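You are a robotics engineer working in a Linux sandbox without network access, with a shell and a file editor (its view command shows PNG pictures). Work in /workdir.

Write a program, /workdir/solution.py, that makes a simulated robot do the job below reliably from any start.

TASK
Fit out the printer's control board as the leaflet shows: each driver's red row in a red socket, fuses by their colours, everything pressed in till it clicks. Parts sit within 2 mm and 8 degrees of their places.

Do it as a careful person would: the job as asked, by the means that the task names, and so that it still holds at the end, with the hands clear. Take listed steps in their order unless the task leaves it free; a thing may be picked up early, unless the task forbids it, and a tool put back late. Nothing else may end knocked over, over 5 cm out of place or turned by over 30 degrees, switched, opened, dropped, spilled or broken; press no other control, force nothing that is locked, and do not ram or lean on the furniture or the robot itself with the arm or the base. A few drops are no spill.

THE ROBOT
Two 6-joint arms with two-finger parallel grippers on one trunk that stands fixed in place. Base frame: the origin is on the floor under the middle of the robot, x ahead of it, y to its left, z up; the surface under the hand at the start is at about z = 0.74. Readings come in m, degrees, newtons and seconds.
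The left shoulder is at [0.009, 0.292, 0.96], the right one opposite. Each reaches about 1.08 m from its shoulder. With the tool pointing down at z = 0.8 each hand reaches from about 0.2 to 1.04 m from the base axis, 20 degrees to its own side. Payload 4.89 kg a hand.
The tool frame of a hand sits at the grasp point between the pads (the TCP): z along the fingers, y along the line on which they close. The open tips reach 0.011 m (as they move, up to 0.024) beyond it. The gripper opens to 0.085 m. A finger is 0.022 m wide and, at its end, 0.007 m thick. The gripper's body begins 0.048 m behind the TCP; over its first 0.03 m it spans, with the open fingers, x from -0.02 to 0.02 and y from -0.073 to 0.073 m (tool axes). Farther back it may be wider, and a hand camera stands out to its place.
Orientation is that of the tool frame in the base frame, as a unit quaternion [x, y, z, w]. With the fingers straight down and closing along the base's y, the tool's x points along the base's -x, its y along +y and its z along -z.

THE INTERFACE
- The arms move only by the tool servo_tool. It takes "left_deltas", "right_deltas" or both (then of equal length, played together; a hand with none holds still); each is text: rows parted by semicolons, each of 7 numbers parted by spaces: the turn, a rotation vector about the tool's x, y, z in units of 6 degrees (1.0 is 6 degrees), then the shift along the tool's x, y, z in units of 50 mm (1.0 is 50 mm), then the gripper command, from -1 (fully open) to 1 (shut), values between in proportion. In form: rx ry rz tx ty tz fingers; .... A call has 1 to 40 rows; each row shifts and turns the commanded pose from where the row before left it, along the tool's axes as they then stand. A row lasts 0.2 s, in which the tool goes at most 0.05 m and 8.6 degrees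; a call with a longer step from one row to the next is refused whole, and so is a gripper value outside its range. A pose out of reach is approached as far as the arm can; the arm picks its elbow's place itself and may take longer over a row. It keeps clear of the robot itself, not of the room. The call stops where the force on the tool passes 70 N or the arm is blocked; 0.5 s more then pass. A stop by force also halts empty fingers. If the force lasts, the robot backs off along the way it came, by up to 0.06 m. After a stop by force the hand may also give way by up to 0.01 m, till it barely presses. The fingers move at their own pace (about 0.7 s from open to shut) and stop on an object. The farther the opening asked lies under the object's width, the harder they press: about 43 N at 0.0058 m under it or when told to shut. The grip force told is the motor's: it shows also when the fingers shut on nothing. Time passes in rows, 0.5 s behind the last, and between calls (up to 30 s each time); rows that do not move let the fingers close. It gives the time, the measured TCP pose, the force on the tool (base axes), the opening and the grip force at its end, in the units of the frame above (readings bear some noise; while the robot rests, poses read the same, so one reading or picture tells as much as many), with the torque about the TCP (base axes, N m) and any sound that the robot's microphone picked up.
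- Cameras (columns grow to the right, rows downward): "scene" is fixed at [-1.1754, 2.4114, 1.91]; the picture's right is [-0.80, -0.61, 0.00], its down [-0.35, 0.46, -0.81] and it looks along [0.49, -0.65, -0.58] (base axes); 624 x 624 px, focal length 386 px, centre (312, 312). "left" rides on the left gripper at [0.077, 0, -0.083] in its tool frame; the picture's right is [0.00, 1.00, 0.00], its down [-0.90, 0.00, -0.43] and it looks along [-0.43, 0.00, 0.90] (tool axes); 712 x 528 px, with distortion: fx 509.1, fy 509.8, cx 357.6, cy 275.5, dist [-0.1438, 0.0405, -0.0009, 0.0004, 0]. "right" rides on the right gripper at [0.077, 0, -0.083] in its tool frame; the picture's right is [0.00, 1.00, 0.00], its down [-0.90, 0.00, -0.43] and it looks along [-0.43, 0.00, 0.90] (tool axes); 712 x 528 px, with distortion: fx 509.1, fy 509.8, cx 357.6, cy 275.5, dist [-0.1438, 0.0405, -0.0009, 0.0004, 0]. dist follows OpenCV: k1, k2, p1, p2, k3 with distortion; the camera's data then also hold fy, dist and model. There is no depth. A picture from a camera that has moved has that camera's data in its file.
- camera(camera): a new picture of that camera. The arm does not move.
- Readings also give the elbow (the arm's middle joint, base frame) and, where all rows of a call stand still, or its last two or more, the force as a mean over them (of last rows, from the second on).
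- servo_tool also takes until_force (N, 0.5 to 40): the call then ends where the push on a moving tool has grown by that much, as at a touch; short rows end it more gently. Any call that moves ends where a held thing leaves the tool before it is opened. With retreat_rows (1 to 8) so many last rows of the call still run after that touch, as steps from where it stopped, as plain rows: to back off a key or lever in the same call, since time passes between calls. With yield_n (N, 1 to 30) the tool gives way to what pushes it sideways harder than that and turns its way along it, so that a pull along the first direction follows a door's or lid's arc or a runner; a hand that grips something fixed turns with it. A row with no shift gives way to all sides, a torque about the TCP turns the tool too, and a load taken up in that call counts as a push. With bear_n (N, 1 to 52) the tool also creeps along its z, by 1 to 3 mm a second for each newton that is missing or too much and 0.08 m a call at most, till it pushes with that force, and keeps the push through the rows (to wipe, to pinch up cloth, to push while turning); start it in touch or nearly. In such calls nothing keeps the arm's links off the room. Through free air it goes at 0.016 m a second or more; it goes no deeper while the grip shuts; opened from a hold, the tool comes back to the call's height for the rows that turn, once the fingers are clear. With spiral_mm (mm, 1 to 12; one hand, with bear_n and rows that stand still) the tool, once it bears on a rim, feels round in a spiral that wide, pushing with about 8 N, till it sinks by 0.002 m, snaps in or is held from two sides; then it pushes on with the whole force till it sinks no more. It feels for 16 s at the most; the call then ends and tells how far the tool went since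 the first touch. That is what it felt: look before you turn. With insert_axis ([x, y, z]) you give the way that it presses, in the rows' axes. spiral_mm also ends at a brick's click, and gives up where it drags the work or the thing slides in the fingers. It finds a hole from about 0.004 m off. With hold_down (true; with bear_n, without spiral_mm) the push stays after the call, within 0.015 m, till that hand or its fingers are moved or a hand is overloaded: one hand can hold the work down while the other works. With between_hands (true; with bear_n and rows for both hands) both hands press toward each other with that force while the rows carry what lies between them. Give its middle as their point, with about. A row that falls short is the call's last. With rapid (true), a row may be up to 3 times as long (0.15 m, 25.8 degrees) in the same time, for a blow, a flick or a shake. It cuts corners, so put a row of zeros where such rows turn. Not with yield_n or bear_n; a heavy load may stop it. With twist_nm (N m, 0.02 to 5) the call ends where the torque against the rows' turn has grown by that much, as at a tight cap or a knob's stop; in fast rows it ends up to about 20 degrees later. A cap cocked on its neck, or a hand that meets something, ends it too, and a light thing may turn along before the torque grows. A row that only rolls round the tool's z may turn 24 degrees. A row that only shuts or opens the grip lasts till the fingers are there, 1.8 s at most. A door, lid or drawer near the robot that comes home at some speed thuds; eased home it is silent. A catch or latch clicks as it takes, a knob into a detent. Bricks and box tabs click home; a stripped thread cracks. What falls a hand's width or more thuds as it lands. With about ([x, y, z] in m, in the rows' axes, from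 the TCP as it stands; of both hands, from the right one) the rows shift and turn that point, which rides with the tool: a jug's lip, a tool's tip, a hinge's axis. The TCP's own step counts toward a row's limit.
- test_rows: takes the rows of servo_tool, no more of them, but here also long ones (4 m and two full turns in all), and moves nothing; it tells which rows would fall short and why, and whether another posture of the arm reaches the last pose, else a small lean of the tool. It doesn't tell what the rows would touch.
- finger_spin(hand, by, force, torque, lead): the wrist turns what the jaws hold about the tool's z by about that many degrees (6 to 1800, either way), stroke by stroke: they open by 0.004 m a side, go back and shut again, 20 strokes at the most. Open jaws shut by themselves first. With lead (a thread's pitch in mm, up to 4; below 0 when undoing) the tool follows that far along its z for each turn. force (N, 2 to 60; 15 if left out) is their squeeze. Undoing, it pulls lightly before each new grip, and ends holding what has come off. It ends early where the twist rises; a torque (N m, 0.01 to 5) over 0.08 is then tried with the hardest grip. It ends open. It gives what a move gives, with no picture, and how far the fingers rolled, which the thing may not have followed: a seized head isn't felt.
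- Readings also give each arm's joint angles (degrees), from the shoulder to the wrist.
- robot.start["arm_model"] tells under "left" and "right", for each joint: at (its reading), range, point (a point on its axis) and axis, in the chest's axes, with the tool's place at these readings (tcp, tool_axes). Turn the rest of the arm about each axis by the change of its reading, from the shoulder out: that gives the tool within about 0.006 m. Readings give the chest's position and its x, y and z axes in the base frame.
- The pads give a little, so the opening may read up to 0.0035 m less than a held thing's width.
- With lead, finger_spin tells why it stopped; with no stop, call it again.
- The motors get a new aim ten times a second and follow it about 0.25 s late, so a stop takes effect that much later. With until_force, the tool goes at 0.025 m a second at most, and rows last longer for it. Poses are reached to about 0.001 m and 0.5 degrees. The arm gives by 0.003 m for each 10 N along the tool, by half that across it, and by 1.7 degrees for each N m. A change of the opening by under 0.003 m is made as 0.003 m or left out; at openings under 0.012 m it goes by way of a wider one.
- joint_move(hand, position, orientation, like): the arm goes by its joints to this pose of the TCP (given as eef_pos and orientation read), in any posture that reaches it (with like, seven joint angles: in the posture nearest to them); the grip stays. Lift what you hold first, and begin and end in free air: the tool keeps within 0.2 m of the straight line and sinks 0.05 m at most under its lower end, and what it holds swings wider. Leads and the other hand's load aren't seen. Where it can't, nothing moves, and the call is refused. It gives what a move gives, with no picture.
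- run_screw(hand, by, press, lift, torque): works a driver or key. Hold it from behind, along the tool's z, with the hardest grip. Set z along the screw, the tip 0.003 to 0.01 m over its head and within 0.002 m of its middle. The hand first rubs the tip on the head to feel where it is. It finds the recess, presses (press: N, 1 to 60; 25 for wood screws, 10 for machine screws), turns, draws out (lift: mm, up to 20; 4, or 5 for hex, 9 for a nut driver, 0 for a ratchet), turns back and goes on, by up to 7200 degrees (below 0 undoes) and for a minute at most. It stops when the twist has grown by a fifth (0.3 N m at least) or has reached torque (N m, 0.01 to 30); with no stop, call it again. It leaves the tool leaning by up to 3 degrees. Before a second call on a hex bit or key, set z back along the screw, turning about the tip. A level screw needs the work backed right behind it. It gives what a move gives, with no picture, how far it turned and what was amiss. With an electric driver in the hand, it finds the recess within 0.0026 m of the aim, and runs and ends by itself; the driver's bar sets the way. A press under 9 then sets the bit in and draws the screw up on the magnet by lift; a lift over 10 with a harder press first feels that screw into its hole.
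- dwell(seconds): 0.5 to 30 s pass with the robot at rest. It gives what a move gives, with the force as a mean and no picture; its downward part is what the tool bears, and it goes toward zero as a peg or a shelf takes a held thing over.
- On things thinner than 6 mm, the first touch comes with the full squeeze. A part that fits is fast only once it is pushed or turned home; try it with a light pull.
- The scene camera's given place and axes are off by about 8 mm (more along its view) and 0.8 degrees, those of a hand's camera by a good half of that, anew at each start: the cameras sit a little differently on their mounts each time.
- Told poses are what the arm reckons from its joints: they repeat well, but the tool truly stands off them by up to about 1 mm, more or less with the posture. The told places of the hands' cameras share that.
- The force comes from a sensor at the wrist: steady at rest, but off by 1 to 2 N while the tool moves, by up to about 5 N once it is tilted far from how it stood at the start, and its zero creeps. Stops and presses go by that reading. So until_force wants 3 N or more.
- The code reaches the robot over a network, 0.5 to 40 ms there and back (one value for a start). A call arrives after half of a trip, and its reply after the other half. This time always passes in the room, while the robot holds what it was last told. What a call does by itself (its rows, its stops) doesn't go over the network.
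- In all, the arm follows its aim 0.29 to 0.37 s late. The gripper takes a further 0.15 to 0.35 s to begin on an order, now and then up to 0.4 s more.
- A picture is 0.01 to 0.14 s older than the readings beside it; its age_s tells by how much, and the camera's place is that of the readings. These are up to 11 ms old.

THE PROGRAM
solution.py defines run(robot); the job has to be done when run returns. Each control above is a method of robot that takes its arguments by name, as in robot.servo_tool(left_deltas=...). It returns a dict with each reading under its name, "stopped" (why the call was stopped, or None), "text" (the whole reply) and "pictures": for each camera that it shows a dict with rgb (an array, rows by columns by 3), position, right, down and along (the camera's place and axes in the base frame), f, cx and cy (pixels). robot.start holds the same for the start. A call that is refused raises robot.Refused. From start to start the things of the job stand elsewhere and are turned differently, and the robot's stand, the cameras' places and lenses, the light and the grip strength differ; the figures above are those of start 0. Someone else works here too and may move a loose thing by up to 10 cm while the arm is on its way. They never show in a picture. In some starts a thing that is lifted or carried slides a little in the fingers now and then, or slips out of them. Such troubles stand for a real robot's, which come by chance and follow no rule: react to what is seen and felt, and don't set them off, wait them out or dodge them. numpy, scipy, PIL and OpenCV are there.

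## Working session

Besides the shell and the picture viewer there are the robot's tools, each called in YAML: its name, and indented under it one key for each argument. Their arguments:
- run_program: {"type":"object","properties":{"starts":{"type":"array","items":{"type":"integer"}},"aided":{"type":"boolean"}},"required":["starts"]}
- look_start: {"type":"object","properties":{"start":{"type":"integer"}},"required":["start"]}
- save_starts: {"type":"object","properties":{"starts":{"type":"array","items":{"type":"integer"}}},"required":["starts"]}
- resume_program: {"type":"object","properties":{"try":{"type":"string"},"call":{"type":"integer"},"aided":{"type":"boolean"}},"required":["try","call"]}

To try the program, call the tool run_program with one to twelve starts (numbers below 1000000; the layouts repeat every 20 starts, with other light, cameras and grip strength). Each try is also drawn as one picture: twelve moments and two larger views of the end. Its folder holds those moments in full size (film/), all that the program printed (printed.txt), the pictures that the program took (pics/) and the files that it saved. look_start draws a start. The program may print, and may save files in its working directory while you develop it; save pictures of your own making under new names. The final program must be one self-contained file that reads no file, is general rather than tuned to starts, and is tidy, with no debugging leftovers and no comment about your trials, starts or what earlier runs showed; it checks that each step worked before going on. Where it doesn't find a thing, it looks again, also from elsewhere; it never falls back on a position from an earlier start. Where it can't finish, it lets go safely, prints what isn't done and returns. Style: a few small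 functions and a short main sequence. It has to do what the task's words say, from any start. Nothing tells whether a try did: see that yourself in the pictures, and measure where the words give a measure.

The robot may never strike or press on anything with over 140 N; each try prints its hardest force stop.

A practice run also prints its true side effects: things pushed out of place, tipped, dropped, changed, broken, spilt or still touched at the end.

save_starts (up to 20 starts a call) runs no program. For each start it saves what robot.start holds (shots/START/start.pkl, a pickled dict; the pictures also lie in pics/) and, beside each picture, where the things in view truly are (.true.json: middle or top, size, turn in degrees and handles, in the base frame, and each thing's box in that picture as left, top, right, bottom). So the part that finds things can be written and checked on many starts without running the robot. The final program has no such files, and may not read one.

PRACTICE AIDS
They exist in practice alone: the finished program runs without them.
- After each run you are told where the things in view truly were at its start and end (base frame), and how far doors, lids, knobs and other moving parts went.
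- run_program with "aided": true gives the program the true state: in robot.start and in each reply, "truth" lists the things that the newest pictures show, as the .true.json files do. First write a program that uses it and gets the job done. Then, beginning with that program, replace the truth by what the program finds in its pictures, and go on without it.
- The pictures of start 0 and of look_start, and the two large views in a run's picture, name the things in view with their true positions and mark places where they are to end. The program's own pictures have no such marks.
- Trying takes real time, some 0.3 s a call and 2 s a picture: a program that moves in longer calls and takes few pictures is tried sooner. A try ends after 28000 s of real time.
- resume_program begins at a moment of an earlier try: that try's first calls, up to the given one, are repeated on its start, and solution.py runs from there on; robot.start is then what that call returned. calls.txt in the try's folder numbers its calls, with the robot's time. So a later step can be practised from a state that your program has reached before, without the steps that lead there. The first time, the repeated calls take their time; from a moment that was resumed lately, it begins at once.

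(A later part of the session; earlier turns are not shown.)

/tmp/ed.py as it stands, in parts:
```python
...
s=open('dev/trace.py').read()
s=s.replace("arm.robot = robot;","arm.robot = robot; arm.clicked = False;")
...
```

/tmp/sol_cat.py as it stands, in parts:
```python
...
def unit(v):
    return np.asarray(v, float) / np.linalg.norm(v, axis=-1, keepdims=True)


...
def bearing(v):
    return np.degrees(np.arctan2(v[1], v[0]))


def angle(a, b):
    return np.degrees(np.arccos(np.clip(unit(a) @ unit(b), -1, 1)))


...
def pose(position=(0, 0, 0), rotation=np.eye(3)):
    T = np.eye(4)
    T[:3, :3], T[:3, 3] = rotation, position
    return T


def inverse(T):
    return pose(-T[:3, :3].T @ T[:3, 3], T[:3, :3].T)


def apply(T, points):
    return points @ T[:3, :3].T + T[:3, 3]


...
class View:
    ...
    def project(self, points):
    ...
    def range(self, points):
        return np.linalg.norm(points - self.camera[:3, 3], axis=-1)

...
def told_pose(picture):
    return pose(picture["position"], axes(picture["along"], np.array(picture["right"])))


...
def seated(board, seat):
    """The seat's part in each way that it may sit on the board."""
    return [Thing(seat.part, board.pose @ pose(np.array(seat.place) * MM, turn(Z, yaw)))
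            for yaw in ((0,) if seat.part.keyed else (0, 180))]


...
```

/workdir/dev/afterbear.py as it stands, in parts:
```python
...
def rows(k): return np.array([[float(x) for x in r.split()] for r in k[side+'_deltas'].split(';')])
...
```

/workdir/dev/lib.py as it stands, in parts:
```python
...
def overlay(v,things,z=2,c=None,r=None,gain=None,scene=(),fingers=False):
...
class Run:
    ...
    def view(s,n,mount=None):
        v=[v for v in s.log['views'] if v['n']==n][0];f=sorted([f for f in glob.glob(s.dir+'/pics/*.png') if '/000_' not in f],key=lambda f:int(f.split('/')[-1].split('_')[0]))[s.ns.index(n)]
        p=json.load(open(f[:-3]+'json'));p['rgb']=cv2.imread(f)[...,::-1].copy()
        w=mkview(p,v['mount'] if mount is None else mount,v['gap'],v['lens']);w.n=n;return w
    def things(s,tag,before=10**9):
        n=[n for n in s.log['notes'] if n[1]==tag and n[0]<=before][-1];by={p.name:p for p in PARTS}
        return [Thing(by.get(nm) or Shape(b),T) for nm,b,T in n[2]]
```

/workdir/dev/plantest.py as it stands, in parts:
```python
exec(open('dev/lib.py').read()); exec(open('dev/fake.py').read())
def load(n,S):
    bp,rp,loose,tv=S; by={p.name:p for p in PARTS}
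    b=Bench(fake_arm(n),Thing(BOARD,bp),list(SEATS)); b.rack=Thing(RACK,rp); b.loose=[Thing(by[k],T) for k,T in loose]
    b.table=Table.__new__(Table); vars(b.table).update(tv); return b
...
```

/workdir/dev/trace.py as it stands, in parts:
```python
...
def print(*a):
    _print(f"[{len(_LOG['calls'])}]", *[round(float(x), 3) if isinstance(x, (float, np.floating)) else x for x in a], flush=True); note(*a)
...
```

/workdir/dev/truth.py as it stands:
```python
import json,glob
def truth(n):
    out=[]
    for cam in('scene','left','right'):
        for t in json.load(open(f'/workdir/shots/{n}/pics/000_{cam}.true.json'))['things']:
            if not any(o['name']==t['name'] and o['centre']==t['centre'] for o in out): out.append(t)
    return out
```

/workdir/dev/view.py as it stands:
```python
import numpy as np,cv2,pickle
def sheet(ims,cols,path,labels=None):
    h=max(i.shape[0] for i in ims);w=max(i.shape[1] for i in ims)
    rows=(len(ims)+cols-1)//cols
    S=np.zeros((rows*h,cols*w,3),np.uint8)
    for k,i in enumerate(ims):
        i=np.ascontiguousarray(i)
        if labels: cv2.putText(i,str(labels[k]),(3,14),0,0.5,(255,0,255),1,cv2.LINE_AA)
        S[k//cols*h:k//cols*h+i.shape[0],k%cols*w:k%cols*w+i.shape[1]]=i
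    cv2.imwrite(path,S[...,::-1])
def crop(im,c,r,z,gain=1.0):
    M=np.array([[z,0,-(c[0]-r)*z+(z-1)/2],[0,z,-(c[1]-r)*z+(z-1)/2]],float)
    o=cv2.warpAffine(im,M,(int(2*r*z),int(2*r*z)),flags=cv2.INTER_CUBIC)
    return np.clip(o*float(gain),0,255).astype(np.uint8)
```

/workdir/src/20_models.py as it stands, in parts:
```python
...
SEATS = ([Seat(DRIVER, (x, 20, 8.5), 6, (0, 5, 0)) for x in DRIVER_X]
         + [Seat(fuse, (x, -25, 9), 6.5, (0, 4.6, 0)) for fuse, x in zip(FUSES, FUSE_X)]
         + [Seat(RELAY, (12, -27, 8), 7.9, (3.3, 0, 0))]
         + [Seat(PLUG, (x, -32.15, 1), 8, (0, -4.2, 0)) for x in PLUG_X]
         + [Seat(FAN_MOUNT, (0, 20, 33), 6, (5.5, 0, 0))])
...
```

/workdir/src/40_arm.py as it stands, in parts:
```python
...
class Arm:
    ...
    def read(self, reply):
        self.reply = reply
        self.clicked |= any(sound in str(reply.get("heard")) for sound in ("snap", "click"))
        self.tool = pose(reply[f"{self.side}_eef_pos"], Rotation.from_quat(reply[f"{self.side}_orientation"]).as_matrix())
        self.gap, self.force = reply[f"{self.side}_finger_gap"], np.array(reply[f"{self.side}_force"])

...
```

```bash
cd /workdir && grep -h -A4 "plan [0-9.]* 19.1 " runs/02[4-9]*/notes.txt | grep closed | cut -c1-100; echo; awk -F'[][]' '($2>=176 && $2<=400)' runs/029_start24/notes.txt | grep "inspect\|plan\|closed\|rim\|touch\|press 24\|press 40\|pressed\|driver:\|slid\|stray\|offset" | grep -v "raw\|hint" | cut -c1-190
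```

```text
[643] closed 19.2 19.1 [-1.9  0.7  3. ] [-1.   1.4  0.9] 51.1
[604] closed 0.0 19.1 [-0.3  0.1  3.5] [ 0.69 -0.13  2.68] 28.7
[652] closed 0.0 19.1 [-0.4  0.3  5.8] [0.62 0.21 2.48] 29.3
[700] closed 0.0 19.1 [-0.1 -0.2  6.2] [-0.27  0.51  2.46] 30.0
[748] closed 0.0 19.1 [-0.7  1.   5. ] [-1.41  0.46  2.62] 27.5
[796] closed 0.0 19.1 [-1.7  1.2  7.8] [0.25 1.77 2.49] 29.2
[844] closed 0.0 19.1 [-0.6  0.4  5.6] [-0.19  0.79  2.71] 32.4
[893] closed 0.0 19.1 [ 0.4 -0.8  4.6] [0.03 0.12 2.92] 28.9
[941] closed 0.0 19.1 [-1.  -0.1  6.2] [-1.56  0.81  2.51] 28.7

[192] inspect 0.985 driver [764.41 -34.77 747.34] tilt 101.9 xz 0.98 yz -0.00 yaw 147.6 low 0.0 [-0.29  1.51  0.23]
[192] plan 11.233 20.3 23.888 78.0 driver [663.03 -23.58 751.5 ] tilt 0.0 xz 0.00 yz 0.00 yaw -179.5 low 0.0
[196] closed 20.4 20.3 [-0.6  0.5  0.2] [ 0.73 -0.14  0.57] 50.1
[208] inspect 0.844 driver [663.51 -23.69 751.53] tilt 0.1 xz 0.00 yz -0.00 yaw 178.5 low 0.0 [ 0.47 -0.11  0.03]
[208] plan 0.281 14.0 0.164 0.009 driver [ 863.67 -192.92  807.89] tilt 0.0 xz -0.00 yz -0.00 yaw -104.2 low 56.4
[212] closed 13.9 14.0 [-1.2  0.1  0.6] [ 0.53  0.42 -0.25] 50.7
[222] rim [ 0.69  5.54 -1.62] [-0.1   0.08 -0.04] [-1.2  0.8  1. ] 13.9 None [([0.869, -0.195, 0.813], -105.0, 0)]
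[228] touch [ 0.32 -0.41  0.24] [-0.07  0.05 -0.07] [-1.2  0.5  1. ] 13.9 None [([0.863, -0.194, 0.813], -105.0, 0)]
[231] press 24 [ 863.4 -194.2  837. ] [-3.9 -0.4 23.4] None [-0.97  0.63] 0.238
[237] rim [0.57 5.52 0.22] [-0.11  0.05 -0.01] [-1.3  0.3  0.7] 13.9 None [([0.869, -0.196, 0.813], -105.0, 0)]
[245] touch [ 0.49 -0.24 -0.05] [ 0.3  -0.29 -0.26] [-0.6  0.5  1.2] 13.9 None [([0.863, -0.194, 0.813], -105.0, 0)]
[248] press 24 [ 863.2 -194.   837. ] [-1.7 -0.7 24. ] None [-1.65  0.52] -0.146
[255] rim [-0.15  4.99 -0.36] [ 0.08  0.22 -0.28] [-1.1  0.8  1.3] 13.9 None [([0.869, -0.195, 0.813], -105.0, 0)]
[261] touch [ 0.8  -0.05  0.39] [ 0.11 -0.33 -0.13] [-0.8  0.9  0.9] 13.9 None [([0.863, -0.195, 0.813], -105.0, 0)]
[264] press 24 [ 863.5 -194.8  836.9] [-3.9  1.2 24.3] None [-1.27  0.12] 0.295
[270] rim [ 0.72  5.37 -0.5 ] [ 0.03  0.1  -0.16] [-0.5  0.9  0.8] 13.9 None [([0.868, -0.197, 0.81], -105.0, 0)]
[276] touch [-0.69 -0.01  2.45] [-0.04  0.02 -0.12] [-0.9  1.1  0.9] 13.9 None [([0.864, -0.195, 0.813], -105.0, 0)]
[279] press 24 [ 863.6 -194.7  839.2] [-4.4 -0.3 23.4] None [-1.55  0.47] 2.344
[285] rim [0.82 5.16 0.05] [-0.11 -0.07  0.01] [-1.4  0.6  1. ] 13.9 None [([0.868, -0.197, 0.811], -105.0, 0)]
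[294] touch [-0.21  0.79  2.34] [ 0.06 -0.27  0.05] [-1.   0.3  0.8] 13.9 None [([0.864, -0.195, 0.813], -105.0, 0)]
[297] press 24 [ 864.1 -195.3  839.1] [-3.7  1.4 23.1] None [-1.93  0.3 ] 2.246
[303] rim [ 0.69  5.57 -0.27] [-0.05  0.07  0.04] [-1.3  0.1  1. ] 13.9 None [([0.869, -0.197, 0.81], -105.0, 1)]
[310] touch [ 0.12 -0.65 -0.17] [-0.04  0.01  0.03] [-1.3  0.4  1. ] 13.9 None [([0.863, -0.195, 0.81], -105.0, 1)]
[313] press 24 [ 862.3 -196.7  835. ] [-5.  -4.5 22.3] None [-1.73  1.98] -1.667
[315] press 40 [ 861.8 -198.3  832.6] [-7.  -2.7 40.3] None [-2.95  1.28] -4.067
[316] pressed [ 3.45 -0.71 -3.97] [-0.06  0.17  0.03] [-1.2  2.4  3.2] 13.9 None [([0.862, -0.198, 0.809], -105.0, 12)]
[319] driver: it sticks in its socket
[357] stray [ 860.21 -206.07  805.96] 1.013 driver [ 859.54 -207.24  806.  ] tilt 57.9 xz -0.85 yz -0.01 yaw -103.6 low 54.1
[357] offset [10.25 -0.75  0.62] 57.894
[357] plan 7.947 14.0 12.916 45.0 driver [663.03 -24.28 751.5 ] tilt 0.0 xz 0.00 yz 0.00 yaw 0.4 low 0.0
[362] closed 13.9 14.0 [-1.2  0.7  0.5] [ 0.34 -0.23 -0.44] 50.7
[374] inspect 0.804 driver [664.47 -24.41 751.53] tilt 0.2 xz 0.00 yz 0.00 yaw -0.2 low 0.0 [ 1.44 -0.12  0.03]
[374] plan 0.281 14.0 0.165 0.017 driver [ 863.88 -192.96  807.96] tilt 0.0 xz -0.00 yz -0.00 yaw -104.2 low 56.5
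[378] closed 13.9 14.0 [-1.8  0.5  0.5] [ 0.14  0.37 -0.35] 51.1
[387] rim [-0.2   4.83 -1.19] [ 0.05 -0.1  -0.2 ] [-1.5  0.3  1.4] 13.9 None [([0.868, -0.194, 0.813], -105.0, 0)]
[395] touch [ 0.32 -0.46 -0.04] [ 0.   -0.14 -0.11] [-1.   0.9  0.8] 13.9 None [([0.863, -0.194, 0.813], -105.0, 0)]
[398] press 24 [ 863.4 -194.3  837. ] [-4.8 -0.3 22.7] None [-1.1  0.3] -0.036
```

```bash
cd /workdir && cat > dev/bias.py <<'E'
# true minus believed lateral offset (after rim correction), in the tool's x/y, per kind and per run
import glob,sys,re,pickle,numpy as np,collections
from scipy.spatial.transform import Rotation
np.set_printoptions(precision=2,suppress=True)
K=collections.defaultdict(list); RR=collections.defaultdict(list)
for d in sorted(sum([glob.glob('runs/'+p) for p in sys.argv[1:]],[])):
    log=pickle.load(open(d+'/trace.pkl','rb')); calls=log['calls']; side='left' if any('left_deltas' in c[1] for c in calls[-30:]) else 'right'
    num=lambda s:np.array([float(x) for x in s.split()]); pend=[]
    sights=[n for n in log['notes'] if n[1]=='sight']
    for l in open(d+'/notes.txt'):
        m=re.match(r'\[(\d+)\] (.*)',l)
        if not m: continue
        n,t=int(m[1]),m[2]; br=re.findall(r'\[([-\d. ]+)\]',t); tr=re.findall(r'\(\[([-\d., ]+)\]',t)
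        if t.startswith('== checkpoint'): kind=t.split()[-1]; rim=None; pend=[]
        if t.startswith('rim') and tr: rim=(n,np.array(eval(tr[0]))*1e3,num(br[0])[2])
        if t.startswith('touch') and rim:
            B=[s for s in sights if s[0]<=n][-1][2][1][2][:3,:3]
            P=lambda k:np.array(calls[k-1][2][side+'_eef_pos'])*1e3
            R=Rotation.from_quat(calls[n-1][2][side+'_orientation']).as_matrix()
            est=B@num(br[0])+P(rim[0])-P(n); pend.append((rim[1]-est,R,rim[2]))
        if t.startswith('confirm') and pend:
            seat=pend[0][0]; 
            tt=[np.array(x['centre'])*1e3 for x in calls[n-1][2].get('truth',[]) if 'unit' not in x['name'] and kind in x['name']]
            if not tt: continue
            true=min(tt,key=lambda c:np.linalg.norm((c-seat)[:2]))
            x=R[:,0]*(1,1,0); x/=np.linalg.norm(x); y=np.cross(x,[0,0,1])
            e=np.array([(seat-true)@x,(seat-true)@y,pend[0][2]]); K[kind].append(e); RR[d[5:]].append(e)
for D in (K,RR):
    for k,v in D.items(): print(f'{k:12}',len(v),'mean x y rim',np.mean(v,0),'sd',np.std(v,0))
E
python3 dev/bias.py '028_*' '029_*'; python3 dev/ins.py driver '029_*' 2>&1 | tail -3
```

```text
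fuse         33 mean x y rim [ 0.1  -0.01 -0.44] sd [0.72 0.69 0.57]
relay        11 mean x y rim [ 0.56 -0.    0.16] sd [0.78 0.48 0.63]
plug         22 mean x y rim [12.25 -0.39 -0.65] sd [55.24  2.66  0.54]
driver       30 mean x y rim [ 0.26  0.1  -0.33] sd [0.8  0.82 0.64]
mount        5 mean x y rim [ 1.17 -0.36  0.63] sd [0.48 0.92 0.25]
028_start16  6 mean x y rim [-0.8   0.17  0.11] sd [0.47 0.65 0.84]
028_start2   6 mean x y rim [ 0.02  0.47 -0.22] sd [0.46 0.36 0.26]
028_start21  6 mean x y rim [ 0.28 -0.47 -0.74] sd [0.43 0.55 0.49]
028_start25  6 mean x y rim [-0.21 -0.13 -0.47] sd [0.55 0.51 0.49]
028_start32  6 mean x y rim [ 0.99  0.3  -0.  ] sd [0.31 0.38 0.61]
028_start34  6 mean x y rim [ 0.23  0.06 -0.51] sd [0.84 0.61 0.33]
029_start24  12 mean x y rim [-0.38 -0.21 -0.45] sd [0.57 0.49 0.54]
029_start26  5 mean x y rim [-0.02  0.96  0.03] sd [0.35 0.22 0.77]
029_start28  12 mean x y rim [22.67 -1.52 -0.64] sd [73.17  3.28  0.64]
029_start32  12 mean x y rim [1.39 0.32 0.17] sd [0.66 0.61 0.54]
029_start33  12 mean x y rim [-0.13 -0.66 -0.27] sd [0.64 0.5  0.71]
029_start35  12 mean x y rim [ 0.6   0.84 -0.73] sd [0.54 0.45 0.42]
    if t.startswith('press ') and cur: cur['p'].append(f"{t.split()[1]}:{num(br[0])[2]-cur['z']+cur['bear'][2]:.1f}{'!' if 'snap' in t else ''}")
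                                                                                       ~~~^^^^^
KeyError: 'z'
```

```bash
cd /workdir && cat > dev/look1.py <<'E'
exec(open('dev/lib.py').read())
R=Run(sys.argv[1]); ims=[]
touches=[int(l[1:l.index(']')]) for l in open(R.dir+'/notes.txt') if '] touch' in l]
for k in eval(sys.argv[2]):
    nt=[n for n in R.log['notes'] if n[1]=='sight' and n[0]<=touches[k]][-1]; held,board,_=R.things('sight',nt[0]); v=R.view(nt[0])
    c=v.project(held.middle-0.012*Z).astype(int); ims.append(overlay(v,[held,board],3,c,130,scene=[held,board]))
cv2.imwrite('v/a.png',np.hstack(ims)[...,::-1])
E
python3 dev/look1.py 029_start32 '[1,6]'; grep -h "calibrated" runs/02[89]_*/notes.txt | cut -d']' -f3- ; for r in runs/02[89]_*; do echo $r $(grep -h "fingers \[" $r/notes.txt | head -1 | cut -d']' -f2); done
```

```text
 -166.732 [-0.32  0.34 -0.5 ] [ 9.11  0.5  -1.06] [0.61 0.61 0.6  0.57]
 -89.98 [-0.17 -0.96 -0.45] [ 3.05 -2.02 -4.55] [0.57 0.6  0.56 0.55]
 96.153 [0.44 0.3  0.48] [ 1.64 -0.81 -1.18] [0.54 0.51 0.61 0.61]
 95.098 [ 0.08 -0.27  0.64] [-1.16  5.6   3.99] [0.57 0.6  0.54 0.63]
 174.678 [ 0.51 -0.19  0.36] [-2.54  2.71 -5.15] [0.59 0.53 0.46 0.44]
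 -41.72 [0.12 0.23 0.13] [ 3.43 -0.17  2.61] [0.63 0.54 0.65 0.66]
 -104.142 [-0.61 -0.17 -0.53] [ 0.16 -1.05 -4.68] [0.63 0.57 0.53 0.63]
 -90.155 [ 0.09 -0.14  0.15] [ 0.24  0.05 -7.39] [0.65 0.63 0.6  0.6 ]
 -89.888 [-0.26 -0.16  0.16] [-2.52  3.3   7.58] [0.6  0.53 0.55 0.56]
 174.619 [ 0.47 -0.15  0.42] [-2.59  2.56 -5.2 ] [0.59 0.53 0.48 0.48]
 -96.452 [0.13 0.08 0.08] [ 3.17 -1.6   2.15] [0.67 0.62 0.61 0.59]
 -110.928 [-0.1   0.08 -0.08] [ 1.3  -1.52 -2.25] [0.61 0.58 0.55 0.45]
runs/028_start16 fingers [-0.57 0.5 0.55
runs/028_start2 fingers [ 1.2 -0.67 -0.65
runs/028_start21 fingers [-0.25 -0.07 -0.79
runs/028_start25 fingers [ 0.58 0.4 -1.48
runs/028_start32 fingers [ 1.12 -0.46 -1.87
runs/028_start34 fingers [ 0.74 0.41 -0.84
runs/029_start24 fingers [ 1.63 0.18 -1.27
runs/029_start26 fingers [ 2.1 -0.39 -0.96
runs/029_start28 fingers [ 0.26 0.05 -0.41
runs/029_start32 fingers [ 0.59 -0.27 -1.8
runs/029_start33 fingers [ 1.07 0.78 -0.5
runs/029_start35 fingers [ 2.39 -0.33 -1.12
```

View /workdir/v/a.png

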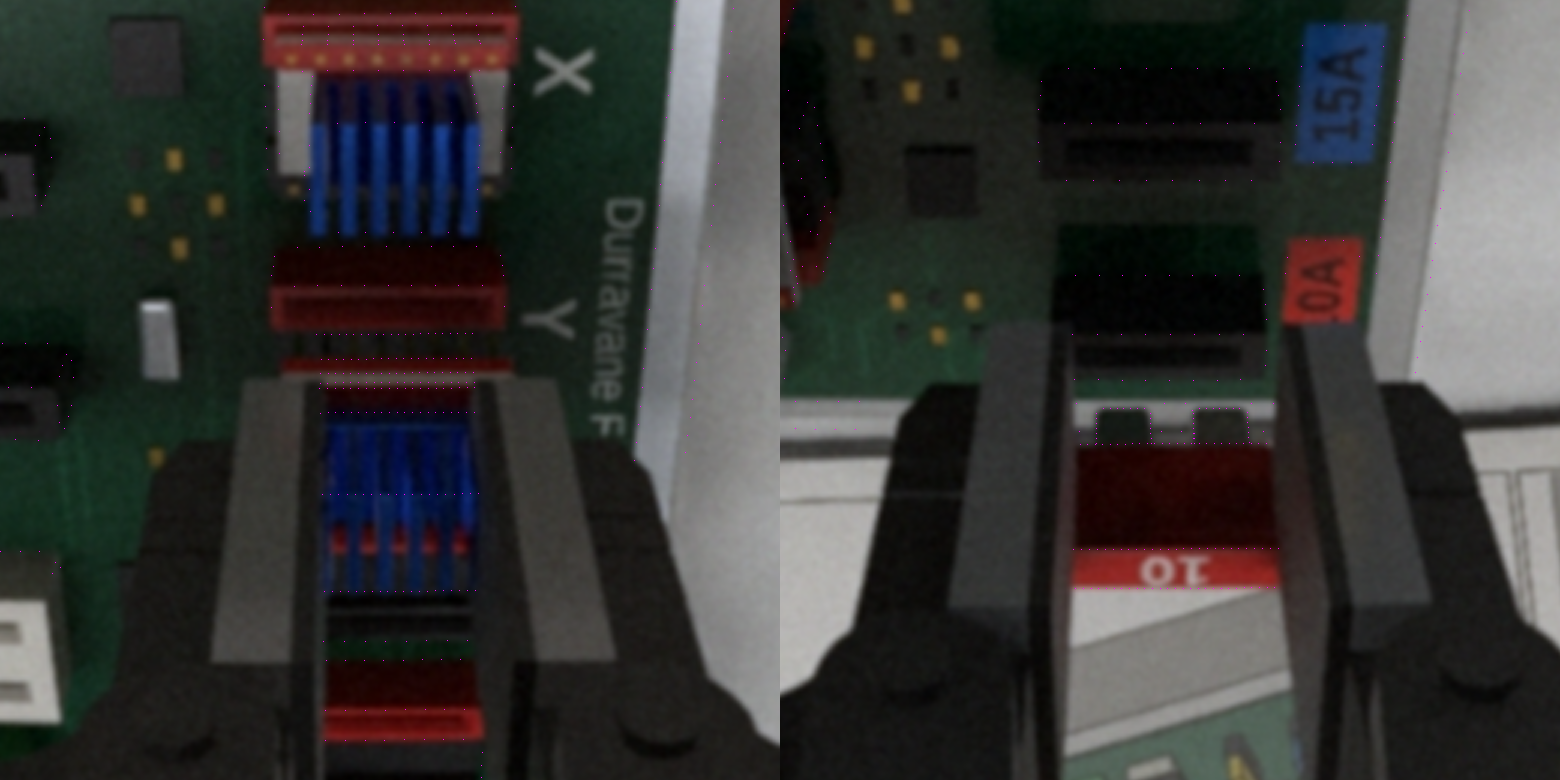

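```bash
cd /workdir && cat > dev/bias2.py <<'E'
exec(open('dev/lib.py').read())
np.set_printoptions(precision=1,suppress=True)
for name in sys.argv[1:]:
    R=Run(name); L=open(R.dir+'/notes.txt').read().splitlines(); N=lambda l:int(l[1:l.index(']')]); out=[]
    conf=[N(l) for l in L if '] confirm' in l]
    for k,c in enumerate(conf):
        t=[N(l) for l in L if '] touch' in l and N(l)<c][-1]; r=[N(l) for l in L if '] rim' in l and N(l)<c][-1]
        n=[n for n in R.log['notes'] if n[1]=='sight' and n[0]<=t][-1][0]; held,board,_=R.things('sight',n); v=R.view(n)
        goal=seated(board,SEATS[k])[0]
        T=lambda n,p:min([np.array(x['centre']) for x in R.calls[n-1][2]['truth'] if 'unit' not in x['name']],key=lambda c:np.linalg.norm(c-p))
        x=unit(v.tool[:3,0]*(1,1,0)); F=np.c_[x,np.cross(x,Z),Z]
        side='left' if 'left_deltas' in R.calls[t-1][1] else 'right'; P=lambda k:np.array(R.calls[k-1][2][side+'_eef_pos'])
        a=(T(n,held.middle)-held.middle)@F*1e3; b=(T(c,goal.middle)-goal.middle)@F*1e3; m=((T(r,held.middle)-T(n,held.middle))-(P(r)-P(n)))@F*1e3
        if abs(b).max()<5: out.append(np.r_[a,b,a-b,m])
    print(name,'true-est held',np.mean(out,0)[:3],'seat',np.mean(out,0)[3:6],'diff',np.mean(out,0)[6:9],'sd',np.std(out,0)[6:9],'true-told motion',np.mean(out,0)[9:])
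E
python3 dev/bias2.py 029_start32 029_start24 029_start35 029_start33 029_start26 029_start28
```

```text
Traceback (most recent call last):
  File "/workdir/dev/bias2.py", line 13, in <module>
    a=(T(n,held.middle)-held.middle)@F*1e3; b=(T(c,goal.middle)-goal.middle)@F*1e3; m=((T(r,held.middle)-T(n,held.middle))-(P(r)-P(n)))@F*1e3
                                                                                                                                 ~^^^
  File "/workdir/dev/bias2.py", line 12, in <lambda>
    side='left' if 'left_deltas' in R.calls[t-1][1] else 'right'; P=lambda k:np.array(R.calls[k-1][2][side+'_eef_pos'])
                                                                                      ~~~~~~~~~~~~~~~^^^^^^^^^^^^^^^^^
KeyError: 'right_eef_pos'
```

```bash
cd /workdir && sed -i 's/(P(r)-P(n))/(P(r)-P(n-1))/' dev/bias2.py && python3 dev/bias2.py 029_start32 029_start24 029_start35 029_start33 029_start26 029_start28
```

```text
029_start32 true-est held [ 0.9 -0.5 -0.2] seat [ 0.4 -0.4 -0.7] diff [ 0.5 -0.1  0.5] sd [0.6 0.4 0.5] true-told motion [-0.  -0.1  0. ]
029_start24 true-est held [ 0.  -0.3 -0.3] seat [-0.5 -0.  -0.5] diff [ 0.5 -0.3  0.2] sd [0.4 0.6 0.6] true-told motion [0.  0.  0.2]
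029_start35 true-est held [-0.2 -0.6 -1. ] seat [-0.3 -0.4 -1. ] diff [ 0.1 -0.2  0. ] sd [0.4 0.4 0.4] true-told motion [ 0.1 -0.   0.1]
029_start33 true-est held [-0.6  0.8 -0.9] seat [-0.7  0.8 -1.2] diff [ 0.  -0.   0.3] sd [0.6 0.4 0.5] true-told motion [-0.1 -0.1 -0.1]
029_start26 true-est held [-0.4 -0.7 -0.7] seat [-0.4 -0.7 -0.8] diff [-0.   0.   0.1] sd [0.2 0.3 0.2] true-told motion [-0.2  0.   0. ]
029_start28 true-est held [-0.5  0.9 -0.4] seat [-0.9  0.8 -0.7] diff [0.4 0.1 0.4] sd [0.4 0.6 0.6] true-told motion [-0.1 -0.1 -0. ]
```

```bash
cd /workdir && awk -F'[][]' '($2>=60 && $2<=250)' runs/029_start32/notes.txt | grep "sight\|rim\|touch\|pressed\|slid" | cut -c1-175 | head -24
```

```text
[82] has slid [-2.18 -0.   -0.02] 0.189 [0.23 0.33 0.62 0.8 ]
[82] sight held [-1.8  -0.03 -1.23] [-0.06  0.16  0.09] 0.619 board [-0.59  0.35 -0.35] 793.3 0.047 0.561
[85] sight held [-0.06  0.   -0.07] [-0.    0.06  0.  ] 0.594 board [-0.41  0.6  -0.02] 793.2 -0.128 0.538
[87] rim [-0.38  5.29  1.2 ] [-0.04  0.06  0.14] [ 0.  -0.2  1.3] 14.1 None [([0.922, -0.215, 0.813], 175.0, 1)]
[90] sight held [0.13 0.   0.07] [-0.01  0.06  0.02] 0.543 board [-0.01 -0.02  0.01] 793.2 -0.006 0.532
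[96] touch [ 0.6  -0.38 -1.29] [-0.14  0.1   0.12] [-0.3 -0.7  0.6] 14.1 None [([0.922, -0.21, 0.812], 175.0, 1)]
[100] pressed [ 1.62 -0.12 -6.49] [-0.04  0.22  0.12] [-1.1 -0.5  2.5] 14.1 None [([0.921, -0.21, 0.807], 175.0, 0)]
[144] has slid [-2.18  0.   -0.01] 0.092 [0.39 0.52 0.48 0.69]
[144] sight held [-1.81 -0.03 -1.22] [-0.04  0.04  0.07] 0.481 board [-0.12 -0.56  0.38] 793.9 0.011 0.579
[147] sight held [-0.06  0.   -0.06] [ 0.01  0.03 -0.01] 0.532 board [-0.07 -0.06 -0.14] 793.7 0.002 0.594
[149] rim [-0.01  5.1   0.42] [0.47 0.15 0.21] [ 0.  -0.5  0.5] 14.1 None [([0.894, -0.213, 0.813], 175.0, 1)]
[152] sight held [-0.    0.   -0.02] [-0.01  0.02  0.01] 0.52 board [ 0.02 -0.04 -0.  ] 793.7 0.005 0.598
[159] touch [-0.42  0.24  0.03] [ 0.06 -0.09  0.19] [ 0.  -0.8  1. ] 14.1 None [([0.895, -0.208, 0.813], 175.0, 0)]
[166] sight held [-0.04  0.   -0.04] [ 0.    0.01 -0.  ] 0.526 board [0.01 0.24 0.15] 793.9 -0.028 0.6
[168] rim [-0.38  4.49 -0.1 ] [ 0.03 -0.09  0.22] [ 0.3 -0.8  0.5] 14.1 None [([0.894, -0.212, 0.813], 175.0, 0)]
[171] sight held [-0.02  0.   -0.03] [-0.01  0.02  0.02] 0.525 board [-0.01 -0.28 -0.07] 793.8 0.001 0.6
[174] touch [ 1.21 -0.27 -1.28] [ 0.06 -0.06 -0.25] [ 0.5 -1.  -0.9] 14.1 None [([0.894, -0.208, 0.812], 175.0, 0)]
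[180] pressed [ 1.33 -0.62 -6.19] [-0.06  0.17 -0.25] [-0.1 -1.1  2.3] 14.1 None [([0.893, -0.207, 0.807], 175.0, 0)]
[224] has slid [-2.37 -0.01 -0.  ] 0.113 [0.24 0.37 0.55 0.76]
[224] sight held [-1.96 -0.05 -1.32] [ 0.06  0.04 -0.09] 0.549 board [-0.34 -0.54  0.58] 794.1 -0.08 0.554
[227] sight held [-0.02  0.   -0.03] [ 0.01  0.03 -0.01] 0.563 board [-0.11 -0.03 -0.33] 793.8 0.072 0.565
[229] rim [-0.51  4.85  0.39] [ 0.2  -0.11 -0.19] [ 0.7 -0.6  0.3] 14.1 None [([0.866, -0.21, 0.813], 175.0, 0)]
[232] sight held [ 0.    0.   -0.02] [-0.01  0.05  0.01] 0.538 board [-0.05 -0.08  0.02] 793.8 0.001 0.567
[237] touch [ 0.65 -0.38 -0.8 ] [-0.49  0.05  0.37] [ 0.7 -0.5  0.2] 14.1 None [([0.866, -0.205, 0.812], 175.0, 1)]
```

```bash
cd /workdir && cat > /tmp/t.py <<'E'
exec(open('dev/lib.py').read())
np.set_printoptions(precision=2,suppress=True)
for name in sys.argv[1:]:
    R=Run(name); ns=[n[0] for n in R.log['notes'] if n[1]=='sight']; out=[]
    for n in ns[::3]:
        v=R.view(n); r=R.calls[n-2][2]; s='right'
        T=pose(r[s+'_eef_pos'],Rotation.from_quat(r[s+'_orientation']).as_matrix())
        D=inverse(T)@v.tool; out.append(np.r_[D[:3,3]*1e3,Rotation.from_matrix(D[:3,:3]).as_rotvec(degrees=True)])
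    print(name,np.mean(out,0),np.std(out,0))
print(R.calls[ns[0]-1][2].keys())
E
python3 /tmp/t.py 029_start32 029_start24 029_start35 029_start33 029_start26 029_start28 028_start16
```

```text
029_start32 [ 0.9   0.4   0.26 -0.02 -0.03  0.01] [0.39 0.25 0.14 0.05 0.05 0.05]
029_start24 [-0.93  0.1   0.12  0.15 -0.   -0.07] [0.21 0.24 0.17 0.05 0.07 0.04]
029_start35 [ 0.44  1.01 -0.04  0.04  0.04 -0.04] [0.34 0.35 0.11 0.04 0.05 0.05]
029_start33 [-0.07 -0.62 -0.05  0.11 -0.02 -0.05] [0.25 0.11 0.17 0.04 0.06 0.05]
029_start26 [ 0.3   0.85  0.14 -0.11 -0.13  0.03] [0.16 0.19 0.21 0.05 0.02 0.05]
029_start28 [ 0.29 -0.59  0.08 -0.04  0.04  0.  ] [0.12 0.19 0.15 0.05 0.04 0.05]
028_start16 [-0.87 -0.07 -0.14  0.11 -0.18  0.01] [0.15 0.2  0.18 0.05 0.04 0.05]
dict_keys(['stopped', 'text', 'taken', 'truth'])
```

```bash
cd /workdir && cat > /tmp/t.py <<'E'
exec(open('dev/lib.py').read())
np.set_printoptions(precision=2,suppress=True)
R=Run(sys.argv[1]); s='right'
fs=sorted([f for f in glob.glob(R.dir+'/pics/*.json') if '/000_' not in f and 'true' not in f],key=lambda f:int(f.split('/')[-1].split('_')[0]))
lens=R.log['views'][3]['lens']; print(lens[:3,3]*1e3, R.log['start'][s+'_eef_pos'], R.log['start'][s+'_joint angles'])
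for k in list(range(2,16,2))+list(range(16,len(fs),7))[:22]:
    n=R.ns[k]; p=json.load(open(fs[k])); r=R.calls[n-2][2]
    T=pose(r[s+'_eef_pos'],Rotation.from_quat(r[s+'_orientation']).as_matrix()); C=inverse(T)@told_pose(p); D=C@inverse(lens)
    print(n,C[:3,3]*1e3,'base',T[:3,:3]@(C[:3,3]*1e3-(77,0,-83)),'rot',Rotation.from_matrix(C[:3,:3]@lens[:3,:3].T).as_rotvec(degrees=True),T[:3,3],round(bearing(T[:3,0])),round(angle(T[:3,2],-Z)))
print(p)
E
python3 /tmp/t.py 029_start32
```

```text
[ 76.3   -0.33 -83.8 ] [0.6028, -0.4743, 1.0787] [-20.0, 5.6, 0.0, 93.4, 99.1, 90.0, -19.9]
10 [ 76.74  -0.51 -84.05] base [ 0.27 -0.75  0.9 ] rot [-0.13 -0.07 -0.1 ] [ 0.68 -0.31  0.99] 150 20
16 [ 76.37  -0.58 -83.67] base [ 0.6  -0.31  0.85] rot [-0.05 -0.01  0.08] [ 0.82 -0.21  0.93] -150 20
22 [ 77.6    0.19 -83.03] base [ 0.22 -0.34  0.48] rot [0.   0.02 0.09] [ 0.77 -0.13  0.89] -29 50
28 [ 77.4    0.11 -83.39] base [ 0.15 -0.22  0.5 ] rot [-0.    0.01  0.02] [ 0.66 -0.16  0.96] -30 20
34 [ 77.71  -0.36 -83.21] base [0.7  0.01 0.44] rot [-0.13 -0.06  0.  ] [ 0.87 -0.43  0.96] -30 20
40 [ 77.6    0.44 -83.35] base [ 0.44 -0.44  0.54] rot [-0.01  0.06  0.04] [0.87 0.09 0.96] 0 20
47 [ 76.93   0.49 -83.46] base [ 0.42 -0.34  0.41] rot [-0.06 -0.   -0.03] [ 0.93 -0.25  0.92] 75 20
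53 [ 77.02   0.49 -83.58] base [ 0.43 -0.3   0.55] rot [-0.05  0.05  0.03] [ 0.66 -0.02  0.87] 75 20
106 [ 77.08  -0.45 -83.4 ] base [0.45 0.06 0.41] rot [-0.04  0.02 -0.09] [ 0.87 -0.14  0.92] -90 20
144 [ 77.43  -0.13 -83.72] base [0.43 0.1  0.72] rot [-0.01 -0.01 -0.07] [ 0.89 -0.21  0.85] -5 0
192 [ 77.37  -0.28 -83.62] base [ 0.28 -0.14  0.71] rot [-0.04  0.06  0.03] [ 0.87 -0.14  0.92] -90 20
232 [ 77.3    0.16 -83.34] base [ 0.29 -0.19  0.34] rot [-0.   -0.04 -0.04] [ 0.87 -0.21  0.85] -6 0
275 [ 76.76  -0.14 -83.54] base [ 0.41 -0.15  0.43] rot [-0.04 -0.08 -0.02] [0.71 0.06 0.87] 180 20
324 [ 77.1   -0.34 -83.38] base [0.33 0.03 0.4 ] rot [-0.07  0.    0.02] [ 0.79 -0.14  0.92] -90 20
368 [ 76.51  -0.32 -83.74] base [ 0.71 -0.32  0.53] rot [-0.08 -0.05 -0.  ] [0.71 0.05 0.87] 180 20
406 [ 76.96  -0.52 -83.39] base [0.46 0.3  0.35] rot [0.04 0.05 0.01] [ 0.93 -0.25  0.87] -75 20
437 [ 77.62  -0.26 -83.24] base [0.5  0.26 0.44] rot [-0.07 -0.07 -0.02] [ 0.66 -0.46  0.97] 0 20
459 [ 77.34  -0.38 -83.55] base [ 0.4  -0.03  0.63] rot [-0.08 -0.01 -0.02] [ 0.94 -0.26  0.87] -75 20
510 [ 76.94   0.43 -83.18] base [ 0.43 -0.11  0.15] rot [-0.07 -0.    0.02] [ 0.87 -0.23  0.92] 90 20
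548 [ 77.39   0.02 -83.4 ] base [ 0.32 -0.04  0.45] rot [-0.08 -0.03 -0.02] [ 0.9  -0.16  0.85] -5 9
585 [ 77.31  -0.86 -83.39] base [ 0.86 -0.16  0.48] rot [-0.08 -0.07 -0.03] [ 0.7  -0.34  0.87] -90 20
635 [ 76.87   0.62 -83.69] base [ 0.62 -0.36  0.61] rot [ 0.06 -0.06 -0.08] [ 0.94 -0.23  0.92] 90 20
674 [ 77.54  -0.55 -83.36] base [ 0.5  -0.51  0.47] rot [-0.1  -0.13  0.03] [ 0.86 -0.15  0.85] -95 12
721 [ 76.72   0.55 -83.56] base [ 0.55 -0.45  0.43] rot [-0.09  0.01 -0.01] [ 0.67 -0.09  0.87] 90 20
762 [ 77.15  -0.67 -83.39] base [ 0.67 -0.    0.41] rot [-0.01 -0.07 -0.05] [ 0.87 -0.14  0.92] -90 20
803 [ 77.39   0.26 -83.41] base [ 0.36 -0.3   0.41] rot [ 0.01  0.01 -0.01] [ 0.8  -0.15  0.85] -6 1
844 [ 77.5    0.21 -83.77] base [ 0.48 -0.25  0.77] rot [ 0.01 -0.05 -0.02] [ 0.87 -0.21  0.87] -5 0
{'position': [0.9458, -0.2137, 0.9515], 'right': [-0.0841, -0.9965, -0.0027], 'down': [-0.8967, 0.0745, 0.4363], 'along': [-0.4346, 0.0391, -0.8998], 'f': 509.1, 'cx': 357.6, 'cy': 275.5, 'fy': 509.8, 'dist': [-0.1438, 0.0405, -0.0009, 0.0004, 0], 'model': 'radial', 'age_s': 0.045}
```

```bash
cd /workdir && cat > /tmp/t.py <<'E'
exec(open('dev/lib.py').read())
np.set_printoptions(precision=2,suppress=True)
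for name in sys.argv[1:]:
    R=Run(name); s='right'
    fs=sorted([f for f in glob.glob(R.dir+'/pics/*.json') if '/000_' not in f and 'true' not in f],key=lambda f:int(f.split('/')[-1].split('_')[0]))
    lens=R.log['views'][3]['lens']; prev=None; A=[];B=[]; rows=[]; rhs=[]
    for k,n in enumerate(R.ns):
        if k<2: continue
        p=json.load(open(fs[k])); r=R.calls[n-2][2]; T=pose(r[s+'_eef_pos'],Rotation.from_quat(r[s+'_orientation']).as_matrix())
        rows.append(np.c_[T[:3,:3],np.eye(3)]); rhs.append((told_pose(p)-T)[:3,3]*1e3)
        nt=[x for x in R.log['notes'] if x[1]=='sight' and x[0]==n]
        if not nt: continue
        held,board,_=R.things('sight',n)
        if prev and n-prev[0]<10:
            q=apply(inverse(board.pose),held.middle*(1,1,0)+0.8*Z)
            a=apply(board.pose,q); b=apply(T@lens@inverse(told_pose(p))@board.pose,q)
            A.append(a-apply(prev[1],q)); B.append(b-apply(prev[2],q))
        prev=(n,board.pose,T@lens@inverse(told_pose(p))@board.pose)
    M,y=np.vstack(rows),np.concatenate(rhs); sol=np.linalg.lstsq(M,y,rcond=None)[0]
    print(name,'told cam',np.std(A,0)*1e3,'reading',np.std(B,0)*1e3,'lens',sol[:3],'offset',sol[3:],'res',np.std((M@sol-y).reshape(-1,3),0))
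E
python3 /tmp/t.py 029_start32 029_start24 029_start35 029_start33 029_start26 029_start28
```

```text
029_start32 told cam [0.16 0.15 0.14] reading [0.17 0.15 0.15] lens [ 76.91   0.   -83.03] offset [ 0.5  -0.21  0.48] res [0.15 0.19 0.15]
029_start24 told cam [0.13 0.15 0.17] reading [0.13 0.15 0.17] lens [ 76.85  -0.   -82.93] offset [-0.39 -0.4   0.57] res [0.16 0.2  0.16]
029_start35 told cam [0.11 0.13 0.17] reading [0.18 0.14 0.12] lens [ 76.86   0.02 -83.01] offset [ 0.39 -0.39  0.5 ] res [0.17 0.17 0.17]
029_start33 told cam [0.17 0.17 0.14] reading [0.15 0.15 0.16] lens [ 76.81   0.05 -82.82] offset [-0.26  0.34  0.56] res [0.17 0.18 0.17]
029_start26 told cam [0.14 0.14 0.19] reading [0.08 0.15 0.14] lens [ 76.89   0.01 -83.07] offset [ 0.52 -0.1   0.39] res [0.17 0.17 0.16]
029_start28 told cam [0.17 0.11 0.13] reading [0.2  0.16 0.13] lens [ 76.87  -0.01 -83.1 ] offset [-0.11  0.46  0.36] res [0.19 0.18 0.15]
```

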